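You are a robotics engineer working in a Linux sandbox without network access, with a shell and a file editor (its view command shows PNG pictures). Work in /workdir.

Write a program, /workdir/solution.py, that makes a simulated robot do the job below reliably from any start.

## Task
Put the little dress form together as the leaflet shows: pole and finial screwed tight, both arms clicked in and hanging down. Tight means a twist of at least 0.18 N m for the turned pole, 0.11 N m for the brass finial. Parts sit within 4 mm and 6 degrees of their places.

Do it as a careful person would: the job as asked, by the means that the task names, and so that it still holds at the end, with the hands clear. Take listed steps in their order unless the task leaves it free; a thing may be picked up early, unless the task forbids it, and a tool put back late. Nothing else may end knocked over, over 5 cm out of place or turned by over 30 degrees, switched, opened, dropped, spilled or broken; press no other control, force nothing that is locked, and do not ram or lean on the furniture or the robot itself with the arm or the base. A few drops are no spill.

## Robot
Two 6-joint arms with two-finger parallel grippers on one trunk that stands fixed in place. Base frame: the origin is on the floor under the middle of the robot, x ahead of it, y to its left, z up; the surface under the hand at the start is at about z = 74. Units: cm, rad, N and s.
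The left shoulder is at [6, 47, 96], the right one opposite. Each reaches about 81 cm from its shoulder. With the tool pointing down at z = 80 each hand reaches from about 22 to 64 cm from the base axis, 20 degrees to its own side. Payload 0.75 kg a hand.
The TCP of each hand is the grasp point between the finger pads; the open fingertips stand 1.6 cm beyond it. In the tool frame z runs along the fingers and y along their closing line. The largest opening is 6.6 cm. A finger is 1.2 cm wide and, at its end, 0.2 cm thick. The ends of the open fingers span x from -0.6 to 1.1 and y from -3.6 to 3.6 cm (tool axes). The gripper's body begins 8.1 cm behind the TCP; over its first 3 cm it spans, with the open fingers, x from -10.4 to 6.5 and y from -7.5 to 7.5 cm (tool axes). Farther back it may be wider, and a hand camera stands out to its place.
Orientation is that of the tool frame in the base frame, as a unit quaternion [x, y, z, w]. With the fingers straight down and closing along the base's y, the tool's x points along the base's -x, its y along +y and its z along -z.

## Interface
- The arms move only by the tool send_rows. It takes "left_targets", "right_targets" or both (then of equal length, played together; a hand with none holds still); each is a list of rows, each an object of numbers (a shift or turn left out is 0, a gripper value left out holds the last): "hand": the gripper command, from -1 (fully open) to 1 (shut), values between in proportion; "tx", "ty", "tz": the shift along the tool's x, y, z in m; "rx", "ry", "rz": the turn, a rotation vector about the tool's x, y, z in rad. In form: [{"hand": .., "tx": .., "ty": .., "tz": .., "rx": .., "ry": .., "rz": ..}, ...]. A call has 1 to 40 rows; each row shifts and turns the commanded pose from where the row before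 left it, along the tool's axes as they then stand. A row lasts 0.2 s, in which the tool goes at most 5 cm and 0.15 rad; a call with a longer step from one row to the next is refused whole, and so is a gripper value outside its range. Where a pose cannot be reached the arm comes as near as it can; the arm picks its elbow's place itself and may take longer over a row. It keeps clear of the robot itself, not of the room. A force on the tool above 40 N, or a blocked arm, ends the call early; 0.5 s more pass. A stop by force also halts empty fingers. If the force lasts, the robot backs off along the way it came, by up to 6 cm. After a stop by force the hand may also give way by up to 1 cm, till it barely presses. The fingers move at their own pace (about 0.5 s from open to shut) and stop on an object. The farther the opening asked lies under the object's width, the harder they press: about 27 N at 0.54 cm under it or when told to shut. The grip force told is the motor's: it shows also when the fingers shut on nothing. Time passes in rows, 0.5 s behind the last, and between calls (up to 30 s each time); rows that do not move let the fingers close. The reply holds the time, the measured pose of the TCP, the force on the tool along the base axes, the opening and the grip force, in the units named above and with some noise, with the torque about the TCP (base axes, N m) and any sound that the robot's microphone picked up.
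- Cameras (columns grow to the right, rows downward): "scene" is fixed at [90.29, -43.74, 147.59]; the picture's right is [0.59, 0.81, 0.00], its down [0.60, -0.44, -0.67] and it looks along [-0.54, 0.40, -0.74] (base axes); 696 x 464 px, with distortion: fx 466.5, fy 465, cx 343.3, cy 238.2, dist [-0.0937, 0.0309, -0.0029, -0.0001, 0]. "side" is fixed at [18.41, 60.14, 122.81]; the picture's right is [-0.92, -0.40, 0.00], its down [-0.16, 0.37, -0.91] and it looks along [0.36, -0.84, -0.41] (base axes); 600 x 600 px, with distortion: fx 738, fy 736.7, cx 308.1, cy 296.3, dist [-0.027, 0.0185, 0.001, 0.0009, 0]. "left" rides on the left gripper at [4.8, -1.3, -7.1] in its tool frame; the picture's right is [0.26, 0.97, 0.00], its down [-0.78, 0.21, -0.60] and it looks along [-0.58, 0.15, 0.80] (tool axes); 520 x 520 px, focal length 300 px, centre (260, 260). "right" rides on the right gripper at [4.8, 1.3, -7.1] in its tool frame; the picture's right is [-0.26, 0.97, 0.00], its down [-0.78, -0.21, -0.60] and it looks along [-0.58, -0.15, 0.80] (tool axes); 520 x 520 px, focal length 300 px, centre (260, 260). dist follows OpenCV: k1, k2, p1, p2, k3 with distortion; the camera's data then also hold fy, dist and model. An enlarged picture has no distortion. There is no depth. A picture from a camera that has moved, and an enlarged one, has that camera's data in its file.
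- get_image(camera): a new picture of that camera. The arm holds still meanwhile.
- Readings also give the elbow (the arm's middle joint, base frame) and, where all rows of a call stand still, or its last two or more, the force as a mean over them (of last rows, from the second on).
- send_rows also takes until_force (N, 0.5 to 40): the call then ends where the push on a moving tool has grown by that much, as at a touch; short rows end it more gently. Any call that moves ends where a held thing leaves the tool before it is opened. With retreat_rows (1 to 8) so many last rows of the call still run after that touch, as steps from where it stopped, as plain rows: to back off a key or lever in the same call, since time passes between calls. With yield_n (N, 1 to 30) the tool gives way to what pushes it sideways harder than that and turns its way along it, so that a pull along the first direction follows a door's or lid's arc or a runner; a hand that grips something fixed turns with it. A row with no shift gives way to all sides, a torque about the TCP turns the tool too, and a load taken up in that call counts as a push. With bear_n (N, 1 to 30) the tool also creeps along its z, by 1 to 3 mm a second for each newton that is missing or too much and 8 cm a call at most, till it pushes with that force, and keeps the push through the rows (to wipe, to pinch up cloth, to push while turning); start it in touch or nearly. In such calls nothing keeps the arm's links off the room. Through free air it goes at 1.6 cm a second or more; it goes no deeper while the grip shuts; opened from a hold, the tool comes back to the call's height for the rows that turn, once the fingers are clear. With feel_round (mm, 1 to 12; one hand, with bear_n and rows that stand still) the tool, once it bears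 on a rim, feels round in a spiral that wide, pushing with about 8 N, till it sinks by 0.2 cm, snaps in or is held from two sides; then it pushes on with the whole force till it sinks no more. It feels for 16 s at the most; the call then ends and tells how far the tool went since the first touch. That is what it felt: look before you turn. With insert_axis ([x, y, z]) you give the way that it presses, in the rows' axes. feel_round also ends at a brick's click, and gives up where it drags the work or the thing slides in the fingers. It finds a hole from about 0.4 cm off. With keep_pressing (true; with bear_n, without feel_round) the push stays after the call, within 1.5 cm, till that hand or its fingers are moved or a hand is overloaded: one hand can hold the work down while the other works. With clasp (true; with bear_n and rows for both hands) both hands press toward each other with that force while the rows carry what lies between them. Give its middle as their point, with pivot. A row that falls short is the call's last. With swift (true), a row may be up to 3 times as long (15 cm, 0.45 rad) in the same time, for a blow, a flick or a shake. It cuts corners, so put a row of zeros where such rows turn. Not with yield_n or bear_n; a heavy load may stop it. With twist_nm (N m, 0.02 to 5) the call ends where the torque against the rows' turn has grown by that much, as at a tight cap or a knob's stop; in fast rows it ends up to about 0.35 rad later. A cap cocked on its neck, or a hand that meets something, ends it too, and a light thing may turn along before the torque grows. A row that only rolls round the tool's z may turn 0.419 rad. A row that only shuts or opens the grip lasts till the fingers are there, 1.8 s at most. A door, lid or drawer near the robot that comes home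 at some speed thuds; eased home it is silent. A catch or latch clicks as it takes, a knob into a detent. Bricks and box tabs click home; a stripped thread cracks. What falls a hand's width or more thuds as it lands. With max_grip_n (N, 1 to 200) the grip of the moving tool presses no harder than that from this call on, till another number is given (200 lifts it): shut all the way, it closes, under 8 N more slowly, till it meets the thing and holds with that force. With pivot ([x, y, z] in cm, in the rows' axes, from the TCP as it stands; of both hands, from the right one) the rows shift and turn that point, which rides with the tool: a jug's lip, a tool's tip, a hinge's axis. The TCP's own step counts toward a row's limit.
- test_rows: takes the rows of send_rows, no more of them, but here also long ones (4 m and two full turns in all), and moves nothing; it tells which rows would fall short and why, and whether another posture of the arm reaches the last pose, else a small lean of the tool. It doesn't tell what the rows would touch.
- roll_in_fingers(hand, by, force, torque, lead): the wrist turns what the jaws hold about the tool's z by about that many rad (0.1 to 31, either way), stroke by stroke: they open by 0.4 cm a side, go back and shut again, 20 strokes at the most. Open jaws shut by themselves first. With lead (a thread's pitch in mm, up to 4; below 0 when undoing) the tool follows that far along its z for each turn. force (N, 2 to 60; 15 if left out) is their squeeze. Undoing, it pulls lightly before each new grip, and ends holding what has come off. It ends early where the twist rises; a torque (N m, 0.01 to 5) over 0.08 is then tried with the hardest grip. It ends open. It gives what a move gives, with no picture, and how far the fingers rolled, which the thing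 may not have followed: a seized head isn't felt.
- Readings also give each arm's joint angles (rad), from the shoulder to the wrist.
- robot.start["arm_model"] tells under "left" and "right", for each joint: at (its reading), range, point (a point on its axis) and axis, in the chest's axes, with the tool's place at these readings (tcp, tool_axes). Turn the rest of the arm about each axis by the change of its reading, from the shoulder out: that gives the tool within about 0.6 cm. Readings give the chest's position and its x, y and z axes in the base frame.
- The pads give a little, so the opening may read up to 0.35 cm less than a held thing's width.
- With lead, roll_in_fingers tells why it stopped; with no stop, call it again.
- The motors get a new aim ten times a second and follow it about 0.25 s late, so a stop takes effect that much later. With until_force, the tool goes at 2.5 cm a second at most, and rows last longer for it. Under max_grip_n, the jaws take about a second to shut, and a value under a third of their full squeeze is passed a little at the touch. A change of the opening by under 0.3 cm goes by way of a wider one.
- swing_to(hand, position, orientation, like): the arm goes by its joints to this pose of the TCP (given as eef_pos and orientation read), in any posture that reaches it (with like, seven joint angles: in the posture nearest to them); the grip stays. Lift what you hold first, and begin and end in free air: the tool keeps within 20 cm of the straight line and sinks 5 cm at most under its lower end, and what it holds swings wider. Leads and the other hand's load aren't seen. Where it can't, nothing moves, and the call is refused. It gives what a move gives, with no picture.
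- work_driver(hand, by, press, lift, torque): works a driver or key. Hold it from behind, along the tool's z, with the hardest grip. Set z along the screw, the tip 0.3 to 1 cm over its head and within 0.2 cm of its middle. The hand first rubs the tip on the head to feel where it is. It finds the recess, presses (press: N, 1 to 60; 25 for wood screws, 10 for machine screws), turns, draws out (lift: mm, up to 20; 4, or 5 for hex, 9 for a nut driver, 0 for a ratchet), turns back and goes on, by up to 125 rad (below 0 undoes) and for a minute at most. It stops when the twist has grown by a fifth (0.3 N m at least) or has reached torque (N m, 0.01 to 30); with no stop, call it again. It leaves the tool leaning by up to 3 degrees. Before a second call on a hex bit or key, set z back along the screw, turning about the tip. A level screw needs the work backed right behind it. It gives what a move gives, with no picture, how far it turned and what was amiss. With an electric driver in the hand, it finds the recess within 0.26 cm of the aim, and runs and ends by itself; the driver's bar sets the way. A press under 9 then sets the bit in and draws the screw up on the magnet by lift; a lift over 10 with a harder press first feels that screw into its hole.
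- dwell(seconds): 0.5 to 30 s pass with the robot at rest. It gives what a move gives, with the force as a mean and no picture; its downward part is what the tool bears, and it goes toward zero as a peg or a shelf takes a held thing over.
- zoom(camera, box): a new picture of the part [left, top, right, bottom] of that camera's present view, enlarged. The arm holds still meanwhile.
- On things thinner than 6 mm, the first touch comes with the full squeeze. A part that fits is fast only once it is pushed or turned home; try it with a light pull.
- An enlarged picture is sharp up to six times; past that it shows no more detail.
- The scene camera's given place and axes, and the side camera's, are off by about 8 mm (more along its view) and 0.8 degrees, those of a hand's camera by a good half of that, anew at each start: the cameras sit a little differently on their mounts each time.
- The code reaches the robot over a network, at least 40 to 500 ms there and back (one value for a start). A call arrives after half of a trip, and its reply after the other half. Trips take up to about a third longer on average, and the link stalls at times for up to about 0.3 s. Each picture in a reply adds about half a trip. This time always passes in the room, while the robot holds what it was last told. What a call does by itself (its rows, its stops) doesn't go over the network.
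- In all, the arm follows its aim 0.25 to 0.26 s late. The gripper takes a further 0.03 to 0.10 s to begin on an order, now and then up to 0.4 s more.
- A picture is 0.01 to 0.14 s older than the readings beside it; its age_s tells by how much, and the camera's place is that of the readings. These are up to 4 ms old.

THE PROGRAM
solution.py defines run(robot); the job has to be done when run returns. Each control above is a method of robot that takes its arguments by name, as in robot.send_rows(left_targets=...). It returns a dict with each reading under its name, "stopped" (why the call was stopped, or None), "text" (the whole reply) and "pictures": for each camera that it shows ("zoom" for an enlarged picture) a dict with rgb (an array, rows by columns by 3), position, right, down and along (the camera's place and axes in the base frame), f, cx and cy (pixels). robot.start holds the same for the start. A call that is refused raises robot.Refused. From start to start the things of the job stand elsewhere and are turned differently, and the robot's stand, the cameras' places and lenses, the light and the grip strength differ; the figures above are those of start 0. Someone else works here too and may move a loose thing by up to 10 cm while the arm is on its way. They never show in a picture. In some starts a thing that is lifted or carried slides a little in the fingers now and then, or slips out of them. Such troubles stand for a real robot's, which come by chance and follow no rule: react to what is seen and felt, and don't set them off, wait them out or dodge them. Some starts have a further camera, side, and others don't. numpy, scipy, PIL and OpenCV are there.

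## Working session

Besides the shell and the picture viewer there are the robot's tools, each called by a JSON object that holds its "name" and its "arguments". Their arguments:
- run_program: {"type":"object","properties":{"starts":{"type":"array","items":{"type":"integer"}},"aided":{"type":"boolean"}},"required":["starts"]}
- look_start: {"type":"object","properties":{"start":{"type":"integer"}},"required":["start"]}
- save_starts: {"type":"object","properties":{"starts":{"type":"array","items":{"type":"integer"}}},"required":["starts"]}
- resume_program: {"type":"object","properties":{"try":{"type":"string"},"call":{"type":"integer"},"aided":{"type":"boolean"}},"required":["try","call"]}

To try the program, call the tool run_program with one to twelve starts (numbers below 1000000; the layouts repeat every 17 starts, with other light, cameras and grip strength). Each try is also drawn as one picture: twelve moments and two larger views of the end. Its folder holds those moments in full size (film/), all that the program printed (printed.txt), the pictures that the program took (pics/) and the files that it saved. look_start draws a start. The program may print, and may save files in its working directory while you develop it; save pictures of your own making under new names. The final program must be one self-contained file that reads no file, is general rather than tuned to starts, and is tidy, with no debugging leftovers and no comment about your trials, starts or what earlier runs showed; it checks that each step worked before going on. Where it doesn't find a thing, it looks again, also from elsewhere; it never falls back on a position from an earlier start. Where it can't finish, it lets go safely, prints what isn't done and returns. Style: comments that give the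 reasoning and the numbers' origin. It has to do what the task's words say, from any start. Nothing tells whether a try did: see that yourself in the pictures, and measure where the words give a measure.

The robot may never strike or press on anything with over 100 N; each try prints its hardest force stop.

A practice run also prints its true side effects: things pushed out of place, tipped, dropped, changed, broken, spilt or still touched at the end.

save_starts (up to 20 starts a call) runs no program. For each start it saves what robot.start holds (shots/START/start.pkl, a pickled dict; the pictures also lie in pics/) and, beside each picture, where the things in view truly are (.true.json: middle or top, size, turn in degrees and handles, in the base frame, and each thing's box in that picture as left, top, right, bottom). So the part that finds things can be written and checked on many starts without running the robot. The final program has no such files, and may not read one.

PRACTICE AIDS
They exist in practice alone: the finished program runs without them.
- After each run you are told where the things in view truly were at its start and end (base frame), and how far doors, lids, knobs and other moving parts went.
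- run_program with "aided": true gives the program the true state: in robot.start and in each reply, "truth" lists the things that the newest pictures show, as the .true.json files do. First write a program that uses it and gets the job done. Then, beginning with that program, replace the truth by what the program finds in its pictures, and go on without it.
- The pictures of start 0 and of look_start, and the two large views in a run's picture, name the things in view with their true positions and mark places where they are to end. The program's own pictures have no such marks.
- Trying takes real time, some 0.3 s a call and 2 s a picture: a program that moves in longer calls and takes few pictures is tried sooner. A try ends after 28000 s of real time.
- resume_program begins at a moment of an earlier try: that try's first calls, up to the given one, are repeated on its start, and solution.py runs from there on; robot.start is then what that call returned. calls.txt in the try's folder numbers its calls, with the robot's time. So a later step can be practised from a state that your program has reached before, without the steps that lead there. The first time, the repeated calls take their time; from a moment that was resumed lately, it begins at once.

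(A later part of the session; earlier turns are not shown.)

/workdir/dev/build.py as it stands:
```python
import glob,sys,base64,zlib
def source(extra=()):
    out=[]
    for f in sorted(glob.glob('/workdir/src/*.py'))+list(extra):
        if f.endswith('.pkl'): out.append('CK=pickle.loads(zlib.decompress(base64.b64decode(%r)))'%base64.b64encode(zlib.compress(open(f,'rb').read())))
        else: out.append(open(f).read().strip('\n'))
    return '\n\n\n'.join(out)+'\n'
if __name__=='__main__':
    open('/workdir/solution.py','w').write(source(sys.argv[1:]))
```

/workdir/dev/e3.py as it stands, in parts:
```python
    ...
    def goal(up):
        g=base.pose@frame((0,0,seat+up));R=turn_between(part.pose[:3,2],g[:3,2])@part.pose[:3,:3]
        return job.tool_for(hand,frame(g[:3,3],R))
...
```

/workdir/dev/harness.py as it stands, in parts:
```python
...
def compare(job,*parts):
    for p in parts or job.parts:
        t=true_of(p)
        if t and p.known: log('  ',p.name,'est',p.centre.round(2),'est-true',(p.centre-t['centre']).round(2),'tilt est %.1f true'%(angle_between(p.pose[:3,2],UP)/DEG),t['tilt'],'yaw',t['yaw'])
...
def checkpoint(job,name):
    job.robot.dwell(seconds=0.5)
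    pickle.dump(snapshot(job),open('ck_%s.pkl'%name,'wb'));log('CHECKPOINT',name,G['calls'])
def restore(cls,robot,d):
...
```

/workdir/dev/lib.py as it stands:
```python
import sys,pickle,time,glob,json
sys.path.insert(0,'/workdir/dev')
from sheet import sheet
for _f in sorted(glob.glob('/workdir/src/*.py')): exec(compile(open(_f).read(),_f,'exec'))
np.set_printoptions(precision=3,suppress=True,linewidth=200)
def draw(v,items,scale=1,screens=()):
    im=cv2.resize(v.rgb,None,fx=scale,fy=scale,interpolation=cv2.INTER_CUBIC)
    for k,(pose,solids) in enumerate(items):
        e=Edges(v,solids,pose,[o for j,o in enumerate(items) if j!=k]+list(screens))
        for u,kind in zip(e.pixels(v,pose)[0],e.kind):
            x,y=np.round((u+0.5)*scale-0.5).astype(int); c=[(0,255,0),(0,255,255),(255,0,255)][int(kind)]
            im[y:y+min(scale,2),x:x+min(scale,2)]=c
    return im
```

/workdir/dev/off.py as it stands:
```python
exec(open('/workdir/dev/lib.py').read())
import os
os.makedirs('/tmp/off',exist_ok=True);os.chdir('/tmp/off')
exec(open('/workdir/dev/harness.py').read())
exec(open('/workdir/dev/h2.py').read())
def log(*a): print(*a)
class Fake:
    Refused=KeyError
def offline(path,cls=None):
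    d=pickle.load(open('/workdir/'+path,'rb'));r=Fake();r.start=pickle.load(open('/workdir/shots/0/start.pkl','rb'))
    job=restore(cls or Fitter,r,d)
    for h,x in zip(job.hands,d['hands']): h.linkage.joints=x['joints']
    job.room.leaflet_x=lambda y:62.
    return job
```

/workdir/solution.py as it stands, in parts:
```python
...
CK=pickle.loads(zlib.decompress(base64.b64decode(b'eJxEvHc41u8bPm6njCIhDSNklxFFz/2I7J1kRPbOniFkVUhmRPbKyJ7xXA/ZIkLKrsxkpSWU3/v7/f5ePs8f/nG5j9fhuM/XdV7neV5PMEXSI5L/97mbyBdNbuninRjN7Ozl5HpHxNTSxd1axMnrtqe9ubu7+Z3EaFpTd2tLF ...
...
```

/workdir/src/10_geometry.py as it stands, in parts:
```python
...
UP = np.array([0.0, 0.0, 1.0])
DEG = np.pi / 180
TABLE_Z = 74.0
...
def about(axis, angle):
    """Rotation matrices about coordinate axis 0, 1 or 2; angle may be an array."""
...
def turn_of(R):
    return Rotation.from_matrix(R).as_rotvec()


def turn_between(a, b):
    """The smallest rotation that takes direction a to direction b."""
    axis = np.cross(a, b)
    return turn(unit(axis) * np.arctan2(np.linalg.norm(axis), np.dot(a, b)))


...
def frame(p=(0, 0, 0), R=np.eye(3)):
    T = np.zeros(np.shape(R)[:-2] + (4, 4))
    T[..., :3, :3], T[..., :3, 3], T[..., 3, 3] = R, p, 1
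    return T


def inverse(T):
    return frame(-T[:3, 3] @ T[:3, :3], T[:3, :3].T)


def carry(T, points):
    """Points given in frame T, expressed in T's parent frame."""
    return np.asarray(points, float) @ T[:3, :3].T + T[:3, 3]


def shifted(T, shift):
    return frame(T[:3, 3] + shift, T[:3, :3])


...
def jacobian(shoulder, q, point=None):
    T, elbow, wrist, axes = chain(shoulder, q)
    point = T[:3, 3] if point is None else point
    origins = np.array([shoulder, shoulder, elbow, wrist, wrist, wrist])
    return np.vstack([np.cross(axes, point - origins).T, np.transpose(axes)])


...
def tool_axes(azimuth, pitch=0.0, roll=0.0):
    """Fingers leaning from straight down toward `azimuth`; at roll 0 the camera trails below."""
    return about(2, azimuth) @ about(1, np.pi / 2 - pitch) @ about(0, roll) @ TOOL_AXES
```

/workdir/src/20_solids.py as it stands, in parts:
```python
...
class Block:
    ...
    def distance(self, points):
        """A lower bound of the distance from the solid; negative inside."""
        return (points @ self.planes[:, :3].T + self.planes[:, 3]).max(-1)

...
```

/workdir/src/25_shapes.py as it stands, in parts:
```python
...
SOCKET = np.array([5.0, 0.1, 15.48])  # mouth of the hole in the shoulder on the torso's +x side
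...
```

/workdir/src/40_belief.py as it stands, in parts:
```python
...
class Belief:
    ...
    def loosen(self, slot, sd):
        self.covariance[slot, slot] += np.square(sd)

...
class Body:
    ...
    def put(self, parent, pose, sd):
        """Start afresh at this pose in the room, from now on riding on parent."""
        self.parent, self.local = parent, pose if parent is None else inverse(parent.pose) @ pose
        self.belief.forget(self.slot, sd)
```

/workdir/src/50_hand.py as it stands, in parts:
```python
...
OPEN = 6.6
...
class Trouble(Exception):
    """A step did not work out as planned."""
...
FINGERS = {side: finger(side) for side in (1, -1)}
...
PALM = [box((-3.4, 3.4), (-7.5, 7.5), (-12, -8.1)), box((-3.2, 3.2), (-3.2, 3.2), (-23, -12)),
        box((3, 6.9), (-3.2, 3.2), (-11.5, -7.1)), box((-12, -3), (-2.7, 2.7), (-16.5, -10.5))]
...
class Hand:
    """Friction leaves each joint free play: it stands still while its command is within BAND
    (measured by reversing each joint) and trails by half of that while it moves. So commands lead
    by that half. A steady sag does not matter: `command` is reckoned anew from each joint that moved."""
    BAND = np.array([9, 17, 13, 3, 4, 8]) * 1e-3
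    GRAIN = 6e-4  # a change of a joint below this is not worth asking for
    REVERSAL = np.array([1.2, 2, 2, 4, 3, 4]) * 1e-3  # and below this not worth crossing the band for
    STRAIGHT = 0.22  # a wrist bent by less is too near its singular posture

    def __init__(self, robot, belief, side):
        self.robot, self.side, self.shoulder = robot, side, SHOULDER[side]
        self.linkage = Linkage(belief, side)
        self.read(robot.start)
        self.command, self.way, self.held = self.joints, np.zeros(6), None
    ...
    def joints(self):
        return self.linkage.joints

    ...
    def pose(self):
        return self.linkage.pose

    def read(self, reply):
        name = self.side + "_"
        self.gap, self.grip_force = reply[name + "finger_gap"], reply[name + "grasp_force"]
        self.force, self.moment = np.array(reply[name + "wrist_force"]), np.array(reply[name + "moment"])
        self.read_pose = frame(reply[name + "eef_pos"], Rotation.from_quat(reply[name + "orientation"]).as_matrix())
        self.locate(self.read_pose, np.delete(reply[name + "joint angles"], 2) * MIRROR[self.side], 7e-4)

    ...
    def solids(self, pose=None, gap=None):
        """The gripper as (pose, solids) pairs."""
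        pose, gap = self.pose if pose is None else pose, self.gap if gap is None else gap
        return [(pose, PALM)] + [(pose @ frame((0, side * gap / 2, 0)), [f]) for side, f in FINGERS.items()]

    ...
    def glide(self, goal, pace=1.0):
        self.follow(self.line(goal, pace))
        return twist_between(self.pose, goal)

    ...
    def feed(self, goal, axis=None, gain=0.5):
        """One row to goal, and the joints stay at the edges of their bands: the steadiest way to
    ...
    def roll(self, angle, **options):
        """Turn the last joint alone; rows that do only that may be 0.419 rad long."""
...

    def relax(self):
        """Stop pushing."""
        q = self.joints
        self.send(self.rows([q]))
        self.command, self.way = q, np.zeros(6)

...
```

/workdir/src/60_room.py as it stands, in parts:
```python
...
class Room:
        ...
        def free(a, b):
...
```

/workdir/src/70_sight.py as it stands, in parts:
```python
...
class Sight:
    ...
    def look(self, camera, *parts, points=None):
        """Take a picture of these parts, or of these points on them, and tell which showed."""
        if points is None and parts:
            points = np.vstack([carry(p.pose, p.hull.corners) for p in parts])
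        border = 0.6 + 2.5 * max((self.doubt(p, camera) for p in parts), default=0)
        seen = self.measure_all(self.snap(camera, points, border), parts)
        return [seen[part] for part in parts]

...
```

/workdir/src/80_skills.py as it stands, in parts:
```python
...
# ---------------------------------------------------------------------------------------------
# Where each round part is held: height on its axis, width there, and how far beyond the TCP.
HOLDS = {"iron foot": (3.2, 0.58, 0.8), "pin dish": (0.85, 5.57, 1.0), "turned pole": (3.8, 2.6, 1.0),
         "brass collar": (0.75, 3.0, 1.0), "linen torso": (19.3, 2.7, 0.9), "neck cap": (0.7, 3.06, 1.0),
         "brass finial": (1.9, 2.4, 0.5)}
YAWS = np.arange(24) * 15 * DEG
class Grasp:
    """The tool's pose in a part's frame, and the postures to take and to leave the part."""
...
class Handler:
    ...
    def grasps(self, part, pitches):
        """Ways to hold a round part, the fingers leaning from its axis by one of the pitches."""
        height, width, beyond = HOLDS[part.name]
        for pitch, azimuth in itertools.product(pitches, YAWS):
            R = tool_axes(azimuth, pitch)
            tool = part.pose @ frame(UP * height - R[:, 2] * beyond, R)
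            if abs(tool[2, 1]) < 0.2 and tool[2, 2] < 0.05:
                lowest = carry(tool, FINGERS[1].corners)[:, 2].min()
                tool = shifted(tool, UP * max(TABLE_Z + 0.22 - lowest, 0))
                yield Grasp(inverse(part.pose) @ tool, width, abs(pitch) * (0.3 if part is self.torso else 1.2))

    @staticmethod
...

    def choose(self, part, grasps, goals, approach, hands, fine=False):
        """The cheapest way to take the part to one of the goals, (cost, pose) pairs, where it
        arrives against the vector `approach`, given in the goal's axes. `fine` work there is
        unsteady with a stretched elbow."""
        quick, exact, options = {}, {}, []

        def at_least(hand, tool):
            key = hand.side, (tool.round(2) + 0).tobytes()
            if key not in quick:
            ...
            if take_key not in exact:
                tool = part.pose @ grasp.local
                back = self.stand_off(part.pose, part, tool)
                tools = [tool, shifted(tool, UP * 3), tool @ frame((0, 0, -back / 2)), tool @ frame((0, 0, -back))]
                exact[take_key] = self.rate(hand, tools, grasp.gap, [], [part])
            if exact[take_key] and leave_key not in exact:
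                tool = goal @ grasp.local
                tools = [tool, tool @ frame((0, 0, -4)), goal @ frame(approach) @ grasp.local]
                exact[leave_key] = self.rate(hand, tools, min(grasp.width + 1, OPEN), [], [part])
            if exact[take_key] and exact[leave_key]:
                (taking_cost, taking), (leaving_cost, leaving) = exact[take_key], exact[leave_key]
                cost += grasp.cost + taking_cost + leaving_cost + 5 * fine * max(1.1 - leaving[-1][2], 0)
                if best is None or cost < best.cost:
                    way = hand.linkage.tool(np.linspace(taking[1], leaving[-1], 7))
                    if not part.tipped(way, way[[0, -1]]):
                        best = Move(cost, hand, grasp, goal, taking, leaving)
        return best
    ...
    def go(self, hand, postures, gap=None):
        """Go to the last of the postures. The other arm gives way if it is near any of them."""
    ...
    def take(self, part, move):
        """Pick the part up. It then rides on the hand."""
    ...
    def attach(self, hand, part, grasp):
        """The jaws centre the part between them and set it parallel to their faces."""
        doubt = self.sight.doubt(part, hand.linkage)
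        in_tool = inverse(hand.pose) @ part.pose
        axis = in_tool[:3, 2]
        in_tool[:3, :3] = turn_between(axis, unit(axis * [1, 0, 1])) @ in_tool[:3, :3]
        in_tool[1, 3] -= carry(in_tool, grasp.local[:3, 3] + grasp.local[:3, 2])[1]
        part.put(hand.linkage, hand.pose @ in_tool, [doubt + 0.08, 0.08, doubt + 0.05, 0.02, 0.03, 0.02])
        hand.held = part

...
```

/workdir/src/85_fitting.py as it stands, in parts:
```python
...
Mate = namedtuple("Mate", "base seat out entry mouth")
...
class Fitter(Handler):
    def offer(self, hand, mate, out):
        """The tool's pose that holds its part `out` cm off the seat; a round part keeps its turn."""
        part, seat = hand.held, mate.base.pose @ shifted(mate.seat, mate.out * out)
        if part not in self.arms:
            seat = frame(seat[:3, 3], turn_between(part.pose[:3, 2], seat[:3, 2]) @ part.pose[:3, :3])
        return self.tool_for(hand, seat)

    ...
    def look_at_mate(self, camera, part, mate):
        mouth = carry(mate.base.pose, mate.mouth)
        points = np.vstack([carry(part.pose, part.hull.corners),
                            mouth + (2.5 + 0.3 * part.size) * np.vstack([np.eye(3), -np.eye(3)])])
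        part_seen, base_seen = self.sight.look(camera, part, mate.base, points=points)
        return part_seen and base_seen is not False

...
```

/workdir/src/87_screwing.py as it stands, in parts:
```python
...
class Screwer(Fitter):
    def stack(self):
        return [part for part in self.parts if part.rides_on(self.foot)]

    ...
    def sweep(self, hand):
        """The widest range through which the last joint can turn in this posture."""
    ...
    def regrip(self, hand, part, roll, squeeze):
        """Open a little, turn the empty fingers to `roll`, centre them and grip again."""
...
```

```bash
cd /workdir; cut -c1-170 runs/026_start0/log.txt | grep -v "follow5\|grip1" | tail -70
```

```text
376  r follow8 31.42 9.25 108.66 F 2 2 2.1
377 TEXT swing_to {'hand': 'right', 'position': [34.220898564751934, 8.709326998934355, 108.07255155234161], 'orientation': [-0.3748793512439375, 0.6655503577017918, 0.37
378  r follow15 35.09 5.84 101.34 F 1 1 -0.4 q [ 1.04  0.51  1.84 -0.01 -0.88  0.05]
379 v379_right f412 torso 0.88/3/0.4 d[-0.17  0.05  0.04], cap 0.85/1/0.6, finial 0.88/3/0.8
380  r follow6 34.96 6.71 102.06 F -0 -2 0.3
382  r follow9 36.96 10.71 102.84 F -2 -2 0.9
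383 v383_right f389 torso 0.83/4/0.4, cap 0.90/1/0.6, finial 0.73/1/0.7
384  r follow6 37.90 12.07 103.30 F -2 -3 0.2
385    linen torso est [38.36 13.03 95.41] est-true [-0.04  0.03  0.11] tilt est 0.1 true 0 yaw 121.0
385    brass finial est [ 38.34  13.03 107.73] est-true [-0.06  0.03  0.03] tilt est 0.4 true 0 yaw -150.0
386  l follow11 38.46 13.04 112.17 F -6 6 -5.1 q [-0.81  0.51  0.62  0.01  2.01 -0.07]
387 v387_left f729 torso 0.67/33/0.5 d[ 0.06 -0.06  0.17], foot 0.98/1/0.3, finial 0.76/26/1.0 d[0.22 0.23 0.03], cap 0.92/4/0.5
389  l follow8 38.64 13.07 108.48 F 5 -5 3.4
391  l roll6 38.67 13.11 108.48 F 1 -1 -0.5 Mz -0.07
392 v392_left f525 torso 0.61/8/0.4 d[-0.08 -0.02  0.16], foot 0.95/0/0.2 d[ 0.01 -0.1  -0.  ], cap 0.85/1/0.5 d[0.2  0.05 0.02], finial 0.70/7/1.0
395 REL brass finial [-0.    0.04 21.47] tilt 0.4 err [-0.16 -0.12  0.06] t1 y-154.0 [0.01 0.01 0.03] t1 y116.0
396  l feed 38.67 13.25 108.46 F 4 -4 3.4
397  l roll12 38.53 13.32 108.47 F 4 -2 -0.1 Mz 0.06 q [-0.8   0.42  0.9   0.    1.82  2.24]
399  l roll12 38.56 13.29 108.49 F 4 -3 1.9 Mz -0.04 q [-0.8   0.42  0.9   0.01  1.81 -2.48]
400 v400_left f522 torso 0.71/9/0.4 d[-0.34  0.05  0.17], foot 0.99/5/0.2 d[ 0.21 -0.13  0.01], cap 0.90/2/0.5 d[ 0.09  0.07 -0.02], finial 0.73/3/1.0
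403 REL brass finial [-0.    0.03 21.43] tilt 0.4 err [-0.15 -0.13  0.12] t1 y-65.0 [0.   0.   0.04] t1 y117.0
404  l feed 38.54 13.30 108.27 F 1 1 5.1
405  l roll12 38.61 13.30 108.22 F 0 0 1.0 Mz 0.08 q [-0.8   0.42  0.9   0.    1.81  2.24]
407  l roll12 38.52 13.33 107.98 F -2 3 -1.6 Mz -0.04 q [-0.8   0.43  0.91  0.    1.82 -2.49]
408 v408_left f491 torso 0.68/5/0.4 d[-0.21 -0.16  0.04], foot 0.96/4/0.2 d[ 0.21 -0.01  0.01], cap 0.92/3/0.5 d[ 0.13  0.08 -0.01], finial 0.78/3/1.0
411 REL brass finial [-0.    0.03 21.36] tilt 0.4 err [-0.14 -0.13  0.05] t1 y25.0 [-0.   -0.01  0.04] t1 y117.0
412  l feed 38.65 13.00 107.83 F 5 -5 9.7
413  l roll12 38.88 13.29 107.70 F 6 -4 9.1 Mz 0.05 q [-0.8   0.43  0.91  0.01  1.8   2.24]
415  l roll12 38.53 13.16 107.30 F -2 1 -0.3 Mz -0.02 q [-0.8   0.43  0.92  0.    1.8  -2.49]
416 v416_left f458 torso 0.64/6/0.4 d[-0.21 -0.13  0.06], foot 0.95/5/0.2 d[ 0.23 -0.03  0.01], cap 0.92/2/0.5 d[ 0.11  0.07 -0.02], finial 0.72/1/1.0
419 REL brass finial [-0.    0.03 21.31] tilt 0.4 err [-0.15 -0.16  0.11] t1 y114.0 [-0.12 -0.04  0.05] t1 y117.0
420  l feed 38.52 13.36 108.05 F 6 -5 6.9
421  l roll12 38.44 13.37 107.98 F 2 -4 4.1 Mz 0.08 q [-0.8   0.42  0.91  0.    1.81  2.24]
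423  l roll12 38.40 13.40 107.76 F 1 -1 1.6 Mz -0.05 q [-0.8   0.42  0.92  0.    1.81 -2.48]
424 v424_left f482 torso 0.70/7/0.4 d[-0.16  0.05  0.19], foot 1.00/6/0.2 d[ 0.22 -0.16  0.  ], cap 0.93/1/0.5, finial 0.75/2/1.0
427 REL brass finial [-0.    0.03 21.25] tilt 0.4 err [-0.11 -0.09  0.15] t1 y-157.0 [-0.09  0.02  0.05] t1 y117.0
428  l feed 38.53 13.23 108.42 F 6 -5 5.5
429  l roll12 38.53 13.42 108.42 F -1 2 1.2 Mz 0.09 q [-0.8   0.41  0.91  0.    1.8   2.24]
431  l roll12 38.60 13.34 108.43 F 2 -1 0.9 Mz -0.03 q [-0.8   0.41  0.92  0.01  1.8  -2.48]
432 v432_left f534 torso 0.70/4/0.4 d[-0.09 -0.12  0.08], foot 0.97/3/0.2 d[0.18 0.   0.01], cap 0.90/1/0.5 d[0.02 0.1  0.01], finial 0.72/2/1.0
435 REL brass finial [-0.01  0.02 21.2 ] tilt 0.4 err [-0.07 -0.17  0.11] t1 y-68.0 [-0.14  0.04  0.06] t1 y117.0
436  l feed 38.51 13.24 108.11 F 7 -6 6.2
437  l roll12 38.55 13.36 108.08 F 5 -3 -0.3 Mz 0.09 q [-0.8   0.41  0.93  0.01  1.79  2.24]
439  l roll12 38.31 13.37 108.09 F -0 0 -0.6 Mz -0.05 q [-0.8   0.41  0.93  0.    1.8  -2.49]
440 v440_left f510 torso 0.64/2/0.4 d[-0.05 -0.11  0.05], foot 0.99/6/0.2 d[ 0.26 -0.09  0.01], cap 0.89/1/0.5, finial 0.68/2/1.0
443 REL brass finial [-0.01  0.02 21.14] tilt 0.4 err [-0.16 -0.2   0.16] t1 y20.0 [-0.13  0.01  0.06] t1 y117.0
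444  l feed 38.55 13.14 107.85 F 5 -5 5.4
445  l roll12 38.76 13.32 107.82 F 0 -2 0.7 Mz 0.09 q [-0.8   0.42  0.93  0.    1.78  2.24]
447  l roll12 38.68 13.34 107.80 F 4 -4 2.6 Mz -0.01 q [-0.8   0.41  0.93  0.    1.79 -2.48]
448 v448_left f502 torso 0.71/1/0.4 d[-0.02 -0.12  0.06], foot 0.99/3/0.2 d[ 0.19 -0.03  0.01], cap 0.90/1/0.5, finial 0.75/4/1.0 d[ 0.02 -0.01 -0.11]
451 REL brass finial [-0.01  0.02 21.04] tilt 0.5 err [-0.2  -0.12  0.05] t1 y108.0 [-0.08 -0.01  0.06] t1 y117.0
452  l feed 38.58 13.25 107.78 F 6 -5 6.5
453 TEXT send_rows {'twist_nm': 0.066} t: 798.3 | left joints allow a turn about the tool's z of: [0.698, -5.236] | stopped in row 12 (left hand): the torque grew by the 
453  l roll12 38.57 13.33 107.71 F 1 0 1.3 Mz -0.14 q [-0.8   0.42  0.93  0.01  1.79  2.23]
454  l roll1 38.59 13.32 107.70 F 3 -4 4.7 Mz 0.26
455  l roll1 38.61 13.32 107.70 F 1 -2 2.0 Mz 0.27
456  l roll1 38.58 13.33 107.71 F -0 0 0.7 Mz 0.24
457  l roll1 38.60 13.33 107.72 F 3 -3 2.9 Mz 0.17
458  l roll1 38.56 13.36 107.71 F -2 3 0.3 Mz 0.22
459  l roll1 38.57 13.36 107.71 F -1 -0 0.7 Mz 0.22
460  l roll1 38.61 13.33 107.72 F 3 -3 3.3 Mz 0.16
461  l roll1 38.56 13.35 107.72 F -2 4 0.4 Mz 0.25
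462 turned 37.89672800787248
463 v463_left f565 torso 0.68/7/0.6 d[-0.17  0.05  0.  ], foot 0.95/4/0.1 d[ 0.17 -0.07  0.02], finial 0.69/3/1.0 d[0.05 0.1  0.  ], cap 0.83/3/0.5
463 REL brass finial [-0.01  0.02 21.02] tilt 0.5 err [-0.12 -0.15  0.13] t1 y-164.0 [-0.1   0.05  0.07] t1 y117.0
465  r follow8 35.46 7.54 102.99 F 1 2 -2.7
466 v466_right f412 torso 0.70/11/0.3 d[ 0.26 -0.19  0.07], finial 0.67/4/0.6 d[-0.12 -0.07  0.03], cap 0.93/1/0.6
466 REL brass finial [-0.    0.02 21.01] tilt 0.5 err [-0.02  0.28  0.13] t0 y-164.0 [-0.09  0.18  0.17] t0 y117.0
467 CHECKPOINT tight 467
```

```bash
cd /workdir
python3 - <<'E'
s=open('src/80_skills.py').read()
s=s.replace('''        """Ways to hold a round part, the fingers leaning from its axis by one of the pitches."""
        height, width, beyond = HOLDS[part.name]
        for pitch, azimuth in itertools.product(pitches, YAWS):
            R = tool_axes(azimuth, pitch)
            tool = part.pose @ frame(UP * height - R[:, 2] * beyond, R)
            if abs(tool[2, 1]) < 0.2 and tool[2, 2] < 0.05:
                lowest = carry(tool, FINGERS[1].corners)[:, 2].min()
                tool = shifted(tool, UP * max(TABLE_Z + 0.22 - lowest, 0))
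                yield Grasp(inverse(part.pose) @ tool, width, abs(pitch) * (0.3 if part is self.torso else 1.2))
''','''        """Ways to hold a part across its axis, the fingers leaning from it by one of the pitches."""
        height, width, beyond = HOLDS[part.name]
        # A padded arm is pinched in line with its peg, which leaves the peg's way free.
        azimuths, ideal = ((np.pi / 2, -np.pi / 2), np.pi / 2) if part in self.arms else (YAWS, 0)
        for pitch, azimuth in itertools.product(pitches, azimuths):
            R = tool_axes(azimuth, pitch)
            tool = part.pose @ part.solids[0].pose @ frame(UP * height - R[:, 2] * beyond, R)
            if abs(tool[2, 1]) < 0.3 and tool[2, 2] < 0.05:
                lowest = carry(tool, FINGERS[1].corners)[:, 2].min()
                local = inverse(part.pose) @ shifted(tool, UP * max(TABLE_Z + 0.22 - lowest, 0))
                if min(block.distance(carry(inverse(local), part.points)).min() for block in PALM) > 0.2:
                    yield Grasp(local, width, abs(abs(pitch) - ideal) * (0.3 if part is self.torso else 1.2))
''')
s=s.replace('''"brass finial": (1.9, 2.4, 0.5)}''','''"brass finial": (1.9, 2.4, 0.5), "padded arm": (-3.0, 2.0, 0.9)}''')
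s=s.replace("# Where each round part is held","# Where each part is held")
s=s.replace("def choose(self, part, grasps, goals, approach, hands, fine=False):","def choose(self, part, grasps, goals, approach, hands, fine=False, but=()):")
s=s.replace("min(grasp.width + 1, OPEN), [], [part])","min(grasp.width + 1, OPEN), [], [part, *but])")
s=s.replace("        axis = in_tool[:3, 2]\n","        axis = (in_tool @ part.solids[0].pose)[:3, 2]\n")
s=s.replace("""        part.put(hand.linkage, hand.pose @ in_tool, [doubt + 0.08, 0.08, doubt + 0.05, 0.02, 0.03, 0.02])
""","""        rolled = 0.08 if part in self.arms else 0.02  # the first finger to touch rolls a lying part
        part.put(hand.linkage, hand.pose @ in_tool, [doubt + 0.08, 0.08, doubt + 0.05 + rolled, rolled, 0.03, 0.02])
""")
open('src/80_skills.py','w').write(s)
s=open('src/50_hand.py').read()
s=s.replace('''    def relax(self):''','''    def lean(self, force, point):
        """The change of the command that makes the arm press with this force at the point."""
        return jacobian(self.shoulder, self.joints, point)[:3].T @ force / self.STIFFNESS

    def relax(self):''')
s=s.replace('''    GRAIN = 6e-4''','''    STIFFNESS = np.array([43, 265, 227, 78, 37, 10.4]) * 100  # N cm per rad, from force against lag
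    GRAIN = 6e-4''')
open('src/50_hand.py','w').write(s)
E
cat > src/89_hanging.py <<'E'
# ---------------------------------------------------------------------------------------------
# Hanging the padded arms: one hand pushes the peg, the other backs the form at its finial
# ---------------------------------------------------------------------------------------------
PEG = 0.98


class Hanger(Screwer):
    def socket(self, side):
        mouth = SOCKET * [side, 1, 1]
        return Mate(self.torso, frame(mouth, about(2, np.pi * (side > 0))), np.array([side, 0, 0.0]), PEG, mouth)

    def present(self, holder, mate, goal):
        """Turn the torso on its rod, by the tight finial, till the seat is turned like goal.
        The holder keeps its grip, with its camera where it sees that shoulder from above."""
        low, high = self.sweep(holder)
        for _ in range(5):
            turning = -turn_of(goal[:3, :3] @ (self.torso.pose @ mate.seat)[:3, :3].T)[2]
            facing = turn_of(turn_between(holder.pose[:3, 0] * [1, 1, 0], -goal[:3, 0]))[2]
            aside = -1 if holder is self.left else 1
            views = holder.joints[5] - facing + aside * np.pi / 3 + np.array([-2, 0, 2]) * np.pi
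            view = min(views, key=lambda roll: abs(roll - np.clip(roll, low, high)))
            view = np.clip(view, low, high)
            start = np.clip(view - turning, low, high)
            if abs(turning) < 4 * DEG and abs(holder.joints[5] - view) < 0.3 and holder.grip_force > 5:
                return
            self.regrip(holder, self.finial, start, 18)
            turned = np.clip(start + turning, low, high) - holder.joints[5]
            holder.roll(turned)
            self.torso.local = self.torso.local @ frame(R=about(2, -turned))
            self.belief.loosen(self.torso.slot, [0, 0, 0, 0, 0, 0.04])
            self.sight.look(holder.camera, self.torso)
        raise Trouble("the torso does not turn on its rod")
E
cat > dev/e5.py <<'E'
def main(robot):
    job=restore(Hanger,robot,CK);S=job.sight;job.room.leaflet_x=lambda y:62.
    h=job.right;o=job.left;p=job.arms[1]
    mate=job.socket(1)
    goals=[(0,job.torso.pose@frame(R=about(2,a))@mate.seat) for a in YAWS]
    t0=time.process_time()
    m=job.choose(p,list(job.grasps(p,np.array([80,90,100])*DEG)),goals,(-3.5,0,0),[h],True,job.stack())
    log('cpu',time.process_time()-t0,m.cost,m.taking[0],m.leaving[0],m.goal)
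    mate=max((job.socket(s) for s in(1,-1)),key=lambda t:(job.torso.pose@t.seat)[:3,0]@m.goal[:3,0])
    job.take(p,m);S.look(h.camera,p);log(p.local);compare(job,p)
    job.present(o,mate,m.goal);compare(job,job.torso)
    job.room.go(h,m.leaving[-1])
    for c in(h.camera,o.camera): job.look_at_mate(c,p,mate)
    h.glide(job.offer(h,mate,2.2));h.feed(job.offer(h,mate,1.9),gain=.8)
    for c in(h.camera,o.camera): job.look_at_mate(c,p,mate)
    checkpoint(job,'peg')
E
cat >> dev/h2.py <<'E'
E
cat > /tmp/t.py <<'E'
exec(open('/workdir/dev/off.py').read())
job=offline('runs/026_start0/ck_tight.pkl',Hanger)
mate=job.socket(1)
goals=[(0,job.torso.pose@frame(R=about(2,a))@mate.seat) for a in YAWS]
for p in job.arms:
  print(p.pose)
  for pit in(-90,90,70,-70,110,-110):
    gs=list(job.grasps(p,np.array([pit])*DEG))
    m=job.choose(p,gs,goals,(-3.5,0,0),[job.right],True,job.stack())
    print(pit,len(gs),[g.local[2,0].round(2) for g in gs],m and (round(m.cost,2),m.taking[0].round(2),m.leaving[0].round(2),(m.goal@m.grasp.local)[:3,2].round(2)))
E
python3 /tmp/t.py
```

```text
[[  0.094  -0.02    0.996  57.624]
 [  0.996  -0.008  -0.094 -26.712]
 [  0.01    1.      0.019  74.987]
 [  0.      0.      0.      1.   ]]
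-90 1 [np.float64(1.0)] (np.float64(0.81), array([ 0.36,  0.88,  1.21,  0.01,  1.09, -2.72]), array([ 1.33,  0.94,  1.03, -1.65,  1.41, -1.21]), array([ 1.  ,  0.  , -0.01]))
90 1 [np.float64(-1.0)] (np.float64(0.86), array([0.36, 0.88, 1.21, 0.01, 1.09, 0.42]), array([ 0.93,  0.71,  1.48, -0.18, -0.57,  0.12]), array([ 0.5 ,  0.87, -0.01]))
70 1 [np.float64(-0.94)] None
-70 1 [np.float64(0.94)] None
110 1 [np.float64(-0.94)] (np.float64(0.92), array([ 0.42,  0.72,  1.59, -0.3 ,  0.57,  0.73]), array([ 0.92,  0.89,  1.4 , -0.15, -1.02,  0.08]), array([0.45, 0.83, 0.33]))
-110 1 [np.float64(0.94)] (np.float64(1.31), array([ 0.42,  0.72,  1.59, -0.3 ,  0.57, -2.41]), array([ 1.03,  0.86,  1.48,  0.24, -1.07,  2.92]), array([0.65, 0.69, 0.33]))
[[  0.002   0.022   1.     55.49 ]
 [ -1.     -0.003   0.002 -22.022]
 [  0.003  -1.      0.022  74.996]
 [  0.      0.      0.      1.   ]]
-90 1 [np.float64(1.0)] (np.float64(0.81), array([ 0.5 ,  0.92,  1.12, -0.  ,  1.13, -2.52]), array([0.78, 0.91, 1.07, 1.69, 1.39, 1.26]), array([-0.5 ,  0.86, -0.  ]))
90 1 [np.float64(-1.0)] (np.float64(0.44), array([ 0.5 ,  0.92,  1.12, -0.  ,  1.13,  0.62]), array([ 1.19,  0.71,  1.48,  0.27, -0.57, -0.1 ]), array([ 0.5 ,  0.87, -0.01]))
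70 1 [np.float64(-0.94)] None
-70 1 [np.float64(0.94)] None
110 1 [np.float64(-0.94)] (np.float64(0.98), array([ 0.58,  0.77,  1.48, -0.38,  0.68,  0.99]), array([ 1.2 ,  0.89,  1.4 ,  0.21, -1.02, -0.04]), array([0.49, 0.81, 0.33]))
-110 1 [np.float64(0.94)] (np.float64(1.29), array([ 0.58,  0.77,  1.48, -0.38,  0.68, -2.15]), array([ 1.09,  0.85,  1.49, -0.18, -1.07, -2.88]), array([0.27, 0.91, 0.33]))
```

```bash
cd /workdir && sed -i 's/np.array(\[80,90,100\])\*DEG/np.array([-90])*DEG/' dev/e5.py && python3 dev/build.py dev/harness.py runs/026_start0/ck_tight.pkl dev/h2.py dev/e5.py
```

```text
(no output)
```

{"name": "resume_program", "arguments": {"try": "026_start0", "call": 467, "aided": true}}

```text
start 0: the program ran to its end; ended at 869 s after 36 calls; force stops 0; side effects: df arm right is still touched; df finial is still touched; picture: runs/027_start0/film.png
truly, at the start (base frame, cm): iron foot middle [42.3, -12.1, 76.0], turned -92.0 degrees; pin dish middle [54.9, 4.4, 74.7], turned 68.0 degrees; brass collar middle [56.3, -4.2, 74.7], turned 36.0 degrees; linen torso middle [33.9, -28.5, 84.9], turned 128.0 degrees; neck cap middle [31.9, -2.2, 74.5], turned -25.0 degrees; padded arm middle [51.2, -27.0, 74.9], turned -5.0 degrees; padded arm middle [49.1, -21.1, 74.9], turned -180.0 degrees; turned pole middle [47.8, -0.9, 80.3], turned -90.0 degrees; brass finial middle [30.3, -9.9, 75.8], turned -157.0 degrees; full bobbin middle [50.5, 14.7, 74.6], turned -90.0 degrees; full bobbin middle [50.5, 20.0, 74.6], turned -90.0 degrees; cotton reel middle [56.5, 14.7, 76.2], turned -90.0 degrees; satin ribbon reel middle [52.0, -59.2, 77.1], turned 155.0 degrees; cotton reel middle [56.5, 20.0, 76.2], turned -90.0 degrees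; full bobbin middle [50.5, 25.3, 74.6], turned -90.0 degrees
truly, at the end (base frame, cm): iron foot middle [38.5, 13.0, 76.0], turned 160.0 degrees; pin dish middle [38.5, 13.0, 76.9], turned 58.0 degrees; linen torso middle [38.5, 13.0, 95.3], turned -151.0 degrees; neck cap middle [38.4, 13.0, 104.9], turned 89.0 degrees; padded arm middle [51.2, -27.0, 74.9], turned -5.0 degrees; padded arm middle [32.1, 8.6, 93.5], turned -64.0 degrees; turned pole middle [38.5, 13.0, 82.9], turned 84.0 degrees; brass finial middle [38.5, 13.0, 107.2], turned -72.0 degrees; full bobbin middle [50.5, 14.7, 74.6], turned -90.0 degrees; full bobbin middle [50.5, 20.0, 74.6], turned -90.0 degrees; cotton reel middle [56.5, 14.7, 76.2], turned -90.0 degrees; full bobbin middle [50.5, 25.3, 74.6], turned -90.0 degrees; cotton reel middle [56.5, 20.0, 76.2], turned -90.0 degrees; cotton reel middle [56.5, 25.3, 76.2], turned -90.0 degrees; full bobbin middle [50.5, 30.6, 74.6], turned -90.0 degrees; cotton reel middle [56.5, 30.6, 76.2], turned -90.0 degrees
```

```bash
cd /workdir; cut -c1-200 runs/027_start0/log.txt | grep -v "follow5" | tail -70
```

```text
467 cpu 0.011464072999999964 0.8089586578634413 [ 0.501  0.924  1.117 -0.004  1.134 -2.519] [0.782 0.914 1.072 1.686 1.386 1.256] [[  0.864  -0.503   0.005  34.224]
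 [  0.503   0.864   0.008  10.647]
 [ -0.008  -0.004   1.    100.043]
 [  0.      0.      0.      1.   ]]
468  r follow16 41.90 -7.40 104.24 F 2 1 -0.9 q [ 0.79  0.12  2.   -0.17 -0.23 -0.66]
469 TEXT swing_to {'hand': 'right', 'position': [42.3095341109529, -22.128931141357906, 101.89463953972214], 'orientation': [0.760391019565496, -0.4729897688941044, 0.1940494143705086, -0.400538388507
470  r follow24 52.76 -21.28 80.68 F 4 2 0.4 q [ 0.5   0.83  1.12 -0.01  1.23 -2.53]
471 v471_right f542 arm 0.83/3/1.0, arm 0.89/5/0.1
473  r grip1 52.65 -20.68 81.06 F -7 -3 0.3 gap 4.2 0.1
474  r follow8 52.91 -20.67 77.63 F -2 -2 -0.1
475 v475_right f482 arm 0.81/0/1.0
476  r follow6 52.85 -20.67 75.99 F -2 -0 -0.3
479  r grip1 52.95 -20.58 75.78 F -3 -1 0.1 gap 1.8 27.1
480  r follow8 52.98 -20.60 78.34 F 6 3 -0.4
481 v481_right f413 arm 0.98/6/0.1, arm 0.90/11/0.5 d[-0.19  0.08 -0.29]
481 [[ 0.067  0.065  0.996  2.449]
 [ 0.994 -0.086 -0.061  1.094]
 [ 0.082  0.994 -0.071  1.094]
 [ 0.     0.     0.     1.   ]]
481    padded arm est [ 49.11 -20.91  76.79] est-true [ 0.01  0.19 -0.71] tilt est 84.4 true 89 yaw -141.0
482  l grip1 38.68 13.21 107.64 F 3 -3 3.0 gap 3.39 0.1
483  l roll9 38.58 13.37 107.75 F -2 3 -2.3 Mz -0.06
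484 v484_left f546 torso 0.58/8/0.8 d[ 0.03 -0.18  0.02], foot 0.96/1/0.1 d[ 0.08 -0.17 -0.01], cap 0.84/4/0.5 d[-0.2  -0.27 -0.02], finial 0.67/10/1.0
486  l grip1 38.29 12.99 107.87 F 3 -2 1.2 gap 2.4 16.2
487  l roll4 38.26 12.97 107.86 F -2 3 -0.4 Mz -0.04
488 v488_left f673 torso 0.84/28/0.8 d[ 0.19  0.19 -0.07], foot 0.99/2/0.2 d[ 0.11 -0.09  0.01], cap 0.91/6/0.4 d[-0.16 -0.06  0.03], finial 0.70/4/0.5 d[ 0.01 -0.03  0.1 ]
489  l grip1 38.33 13.02 107.83 F -3 3 -2.4 gap 3.4 0.2
490  l roll1 38.33 12.97 107.83 F 0 -1 1.2 Mz 0.06
491 v491_left f548 torso 0.84/24/0.8 d[ 0.13  0.12 -0.12], foot 1.00/3/0.2 d[ 0.08 -0.13  0.01], cap 0.91/6/0.6 d[-0.04 -0.13 -0.07], finial 0.65/2/1.0 d[ 0.01  0.02 -0.08]
492  l grip1 38.40 12.94 107.89 F 3 -3 4.5 gap 2.38 15.4
493  l roll1 38.41 12.90 107.89 F 5 -5 6.4 Mz -0.07
494 v494_left f687 torso 0.82/28/0.8 d[ 0.02  0.13 -0.08], foot 1.00/4/0.2 d[ 0.09 -0.13  0.01], cap 0.92/11/0.4 d[-0.03 -0.1  -0.03], finial 0.69/1/0.5
494    linen torso est [38.36 12.78 95.46] est-true [-0.14 -0.22  0.16] tilt est 0.4 true 0 yaw -151.0
496  r follow62 30.38 7.35 97.57 F -4 -4 -0.3 q [0.8  0.79 1.31 1.71 1.37 1.15]
497 v497_right f355 torso 0.87/14/0.2 d[0.16 0.33 0.04], arm 0.88/6/0.5
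497 REL padded arm [ 8.51 -0.09 15.29] tilt 2.2 err [-0.55  0.37  0.12] t90 y-59.0 [-0.1  -0.14  0.16] t0 y-151.0
498 v498_left f582 torso 0.82/13/0.4 d[ 0.03  0.14 -0.06], foot 1.00/4/0.1 d[ 0.11 -0.07 -0.  ], cap 0.96/5/0.3, finial 0.77/5/0.4, arm 0.74/49/0.7 d[ 0.31 -0.19  0.15]
498 REL padded arm [ 8.51 -0.08 15.3 ] tilt 2.2 err [-0.55  0.38  0.12] t90 y-59.0 [-0.1  -0.13  0.16] t0 y-151.0
499  r follow6 31.55 7.70 97.32 F 0 0 -1.5
500  r feed 31.74 7.86 97.58 F -2 -2 -1.2
501 v501_right f355 torso 0.88/3/0.2 d[ 0.01  0.1  -0.04], arm 0.90/2/0.5
501 REL padded arm [ 6.91  0.18 15.32] tilt 0.9 err [-0.5   0.33  0.02] t91 y-64.0 [-0.1  -0.11  0.16] t0 y-151.0
502 v502_left f627 torso 0.84/8/0.4 d[ 0.02  0.09 -0.05], foot 1.00/6/0.2 d[ 0.11 -0.11 -0.  ], cap 0.97/2/0.3, finial 0.81/3/0.4, arm 0.81/69/0.7 d[ 0.26 -0.19  0.17]
502 REL padded arm [ 6.91  0.18 15.32] tilt 0.9 err [-0.5   0.33  0.02] t91 y-64.0 [-0.1  -0.11  0.16] t0 y-151.0
503 CHECKPOINT peg 503
```

```bash
cd /workdir && cat dev/sheet.py && python3 - <<'E'
import cv2,numpy as np
d='runs/027_start0/'
ims=[cv2.imread(d+n+'.jpg') for n in('v481_right','v488_left','v501_right','v502_left')]
cv2.imwrite('/tmp/s.png',np.vstack([np.hstack(ims[:2]),np.hstack(ims[2:])]))
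E
```

```text
import sys,pickle,numpy as np
from PIL import Image,ImageDraw
def sheet(ims,path,cols=3,size=None,tags=None):
    ims=[Image.fromarray(i) if isinstance(i,np.ndarray) else i for i in ims]
    if size: ims=[i.resize((size,int(size*i.height/i.width)),Image.LANCZOS) for i in ims]
    w=max(i.width for i in ims);h=max(i.height for i in ims)
    W=Image.new('RGB',(w*cols,h*((len(ims)+cols-1)//cols)))
    for j,im in enumerate(ims):
        W.paste(im,((j%cols)*w,(j//cols)*h))
        if tags: ImageDraw.Draw(W).text(((j%cols)*w+4,(j//cols)*h+4),str(tags[j]),fill=(255,0,255))
    W.save(path)
```

View /tmp/s.png

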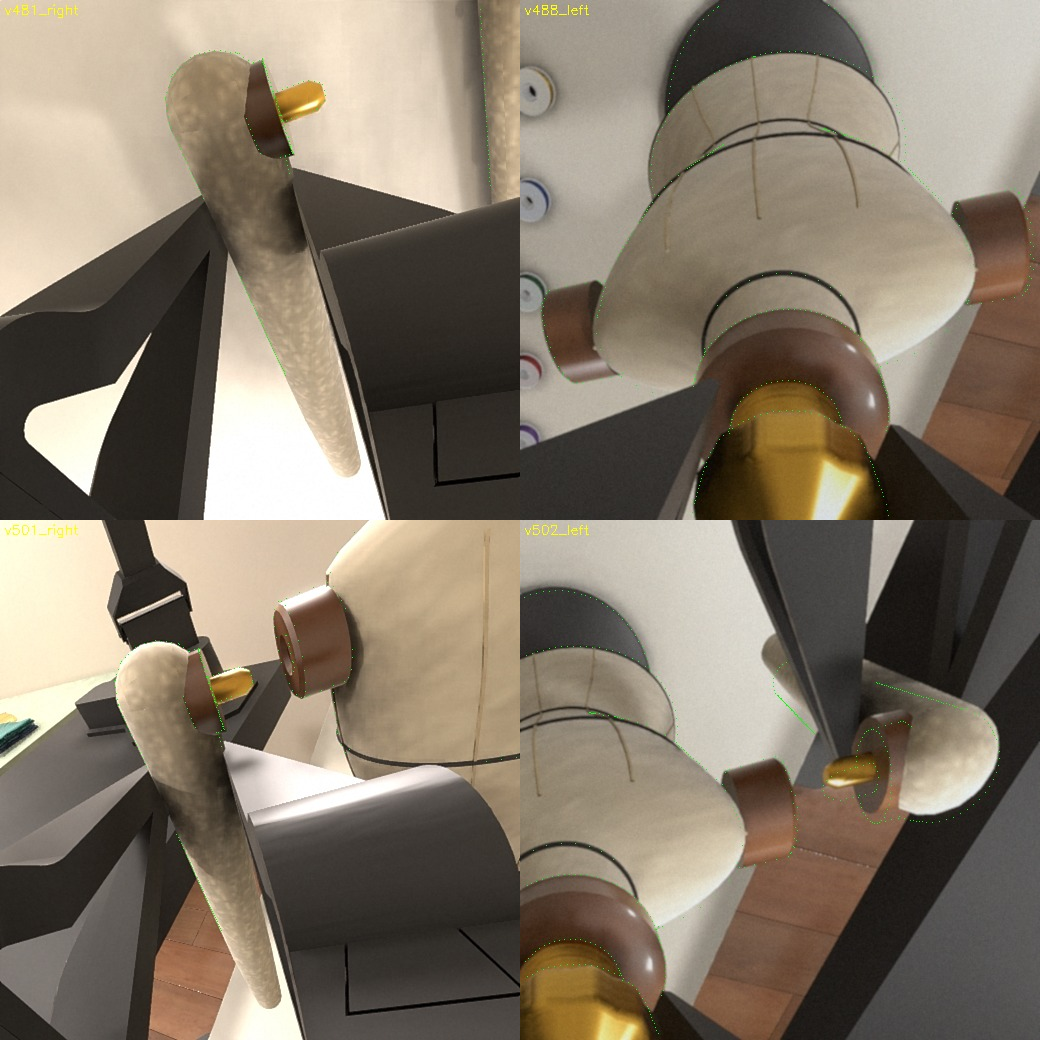

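```bash
cd /workdir && cat dev/t_ekf.py && timeout 300 python3 dev/t_ekf.py 2>&1 | tail -30 | cut -c1-200
```

```text
from lib import *
D=[]
for r in ('005','006','004'):
    d=[d for d in pickle.load(open(glob.glob(f'/workdir/runs/{r}_*/data.pkl')[0],'rb')) if d['kind']=='pic']
    D+=[x for i,x in enumerate(d) if x['tag'] not in('grip','own') and not(r=='004' and 10<=i<=25)]
T={t['name']:t for t in D[-1]['truth']};T.update({t['name']:t for t in D[-20]['truth']});T.update({t['name']:t for t in D[20]['truth']})
def readq(r,h):
    q=np.array(r[h+'_joint angles'])[[0,1,3,4,5,6]]*MIRROR[h]
    Tr=frame(r[h+'_eef_pos'],Rotation.from_quat(r[h+'_orientation']).as_matrix())
    J=jacobian(SHOULDER[h],q)/np.array([.015]*3+[.0007]*3)[:,None];e=twist_between(chain(SHOULDER[h],q)[0],Tr)/np.array([.015]*3+[.0007]*3)
    return q+np.linalg.solve(J.T@J+np.eye(6)/.0007**2,J.T@e),Tr
B=Belief();arm={h:Linkage(B,h) for h in SHOULDER};cam={}
for h in arm:
    d=[d for d in D if d['cam']==h][0];cam[h]=Body(B,arm[h],inverse(readq(d['r'],h)[1])@camera_pose(d['pic']),[.35]*3+[.007]*3)
SH={'iron foot':FOOT,'turned pole':POLE,'pin dish':DISH,'brass collar':COLLAR,'neck cap':CAP,'brass finial':FINIAL}
P={n:Body(B,None,frame(np.r_[T[n]['centre'][:2],74]),[.03,.03,.003,.001,.001,.001]) for n in SH}
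tor=(frame([34.8,-9.3,74]),TORSO)
def run(show):
  for d in D:
    h=d['cam'];arm[h].moved_to(readq(d['r'],h)[0]);v=View(d['pic']);out=[]
    for n,p in P.items():
        v.pose=cam[h].pose;o=p.pose[:3,3];H=p.sensitivity(o)-cam[h].sensitivity(o)
        f=Fit(v,SH[n],p.pose,B.spread(H),[(x.pose,SH[m]) for m,x in P.items() if m!=n]+[tor])
        if f.count:
            out.append('%s %.2f/%.0f'%(n[-4:],f.support,f.surprise))
            if f.support>0.7 and f.share>0.5 and f.surprise<40:
                Q=np.diag([.02]*3+[.004]*3)**2+np.outer(*[np.r_[(o-v.eye)*0.004,0,0,0]]*2);M=np.linalg.inv(np.eye(6)+f.information@Q)
                B.update(H,M@f.information,M@f.evidence)
    d['pose']=cam[h].pose
    if show: print(h[0],d['tag'],'%.2f'%v.grain,' '.join(out))
t=time.time();run(0);print(time.time()-t,len(D))
for h in arm: B.forget(arm[h].slot[:12],arm[h].SD/5);B.forget(cam[h].slot,[.1]*3+[.003]*3)
run(len(sys.argv)>1)
for h in arm: print(arm[h].errors[:12],np.sqrt(np.diag(B.covariance))[arm[h].slot[:12]],cam[h].local[:3,3])
pickle.dump(D,open('/tmp/D.pkl','wb'))
4.262296915054321 112
[-0.022  0.01  -0.008  0.061 -0.019  0.017 -0.486 -0.112  0.041  0.005 -0.005 -0.   ] [0.001 0.002 0.001 0.001 0.001 0.003 0.053 0.057 0.052 0.001 0.001 0.   ] [ 4.792 -0.883 -7.457]
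[ 0.006 -0.004  0.004 -0.011 -0.013 -0.049  0.076 -0.185 -0.198  0.004  0.004  0.   ] [0.001 0.002 0.001 0.001 0.001 0.003 0.065 0.058 0.062 0.001 0.001 0.   ] [ 5.155  1.139 -7.914]
```

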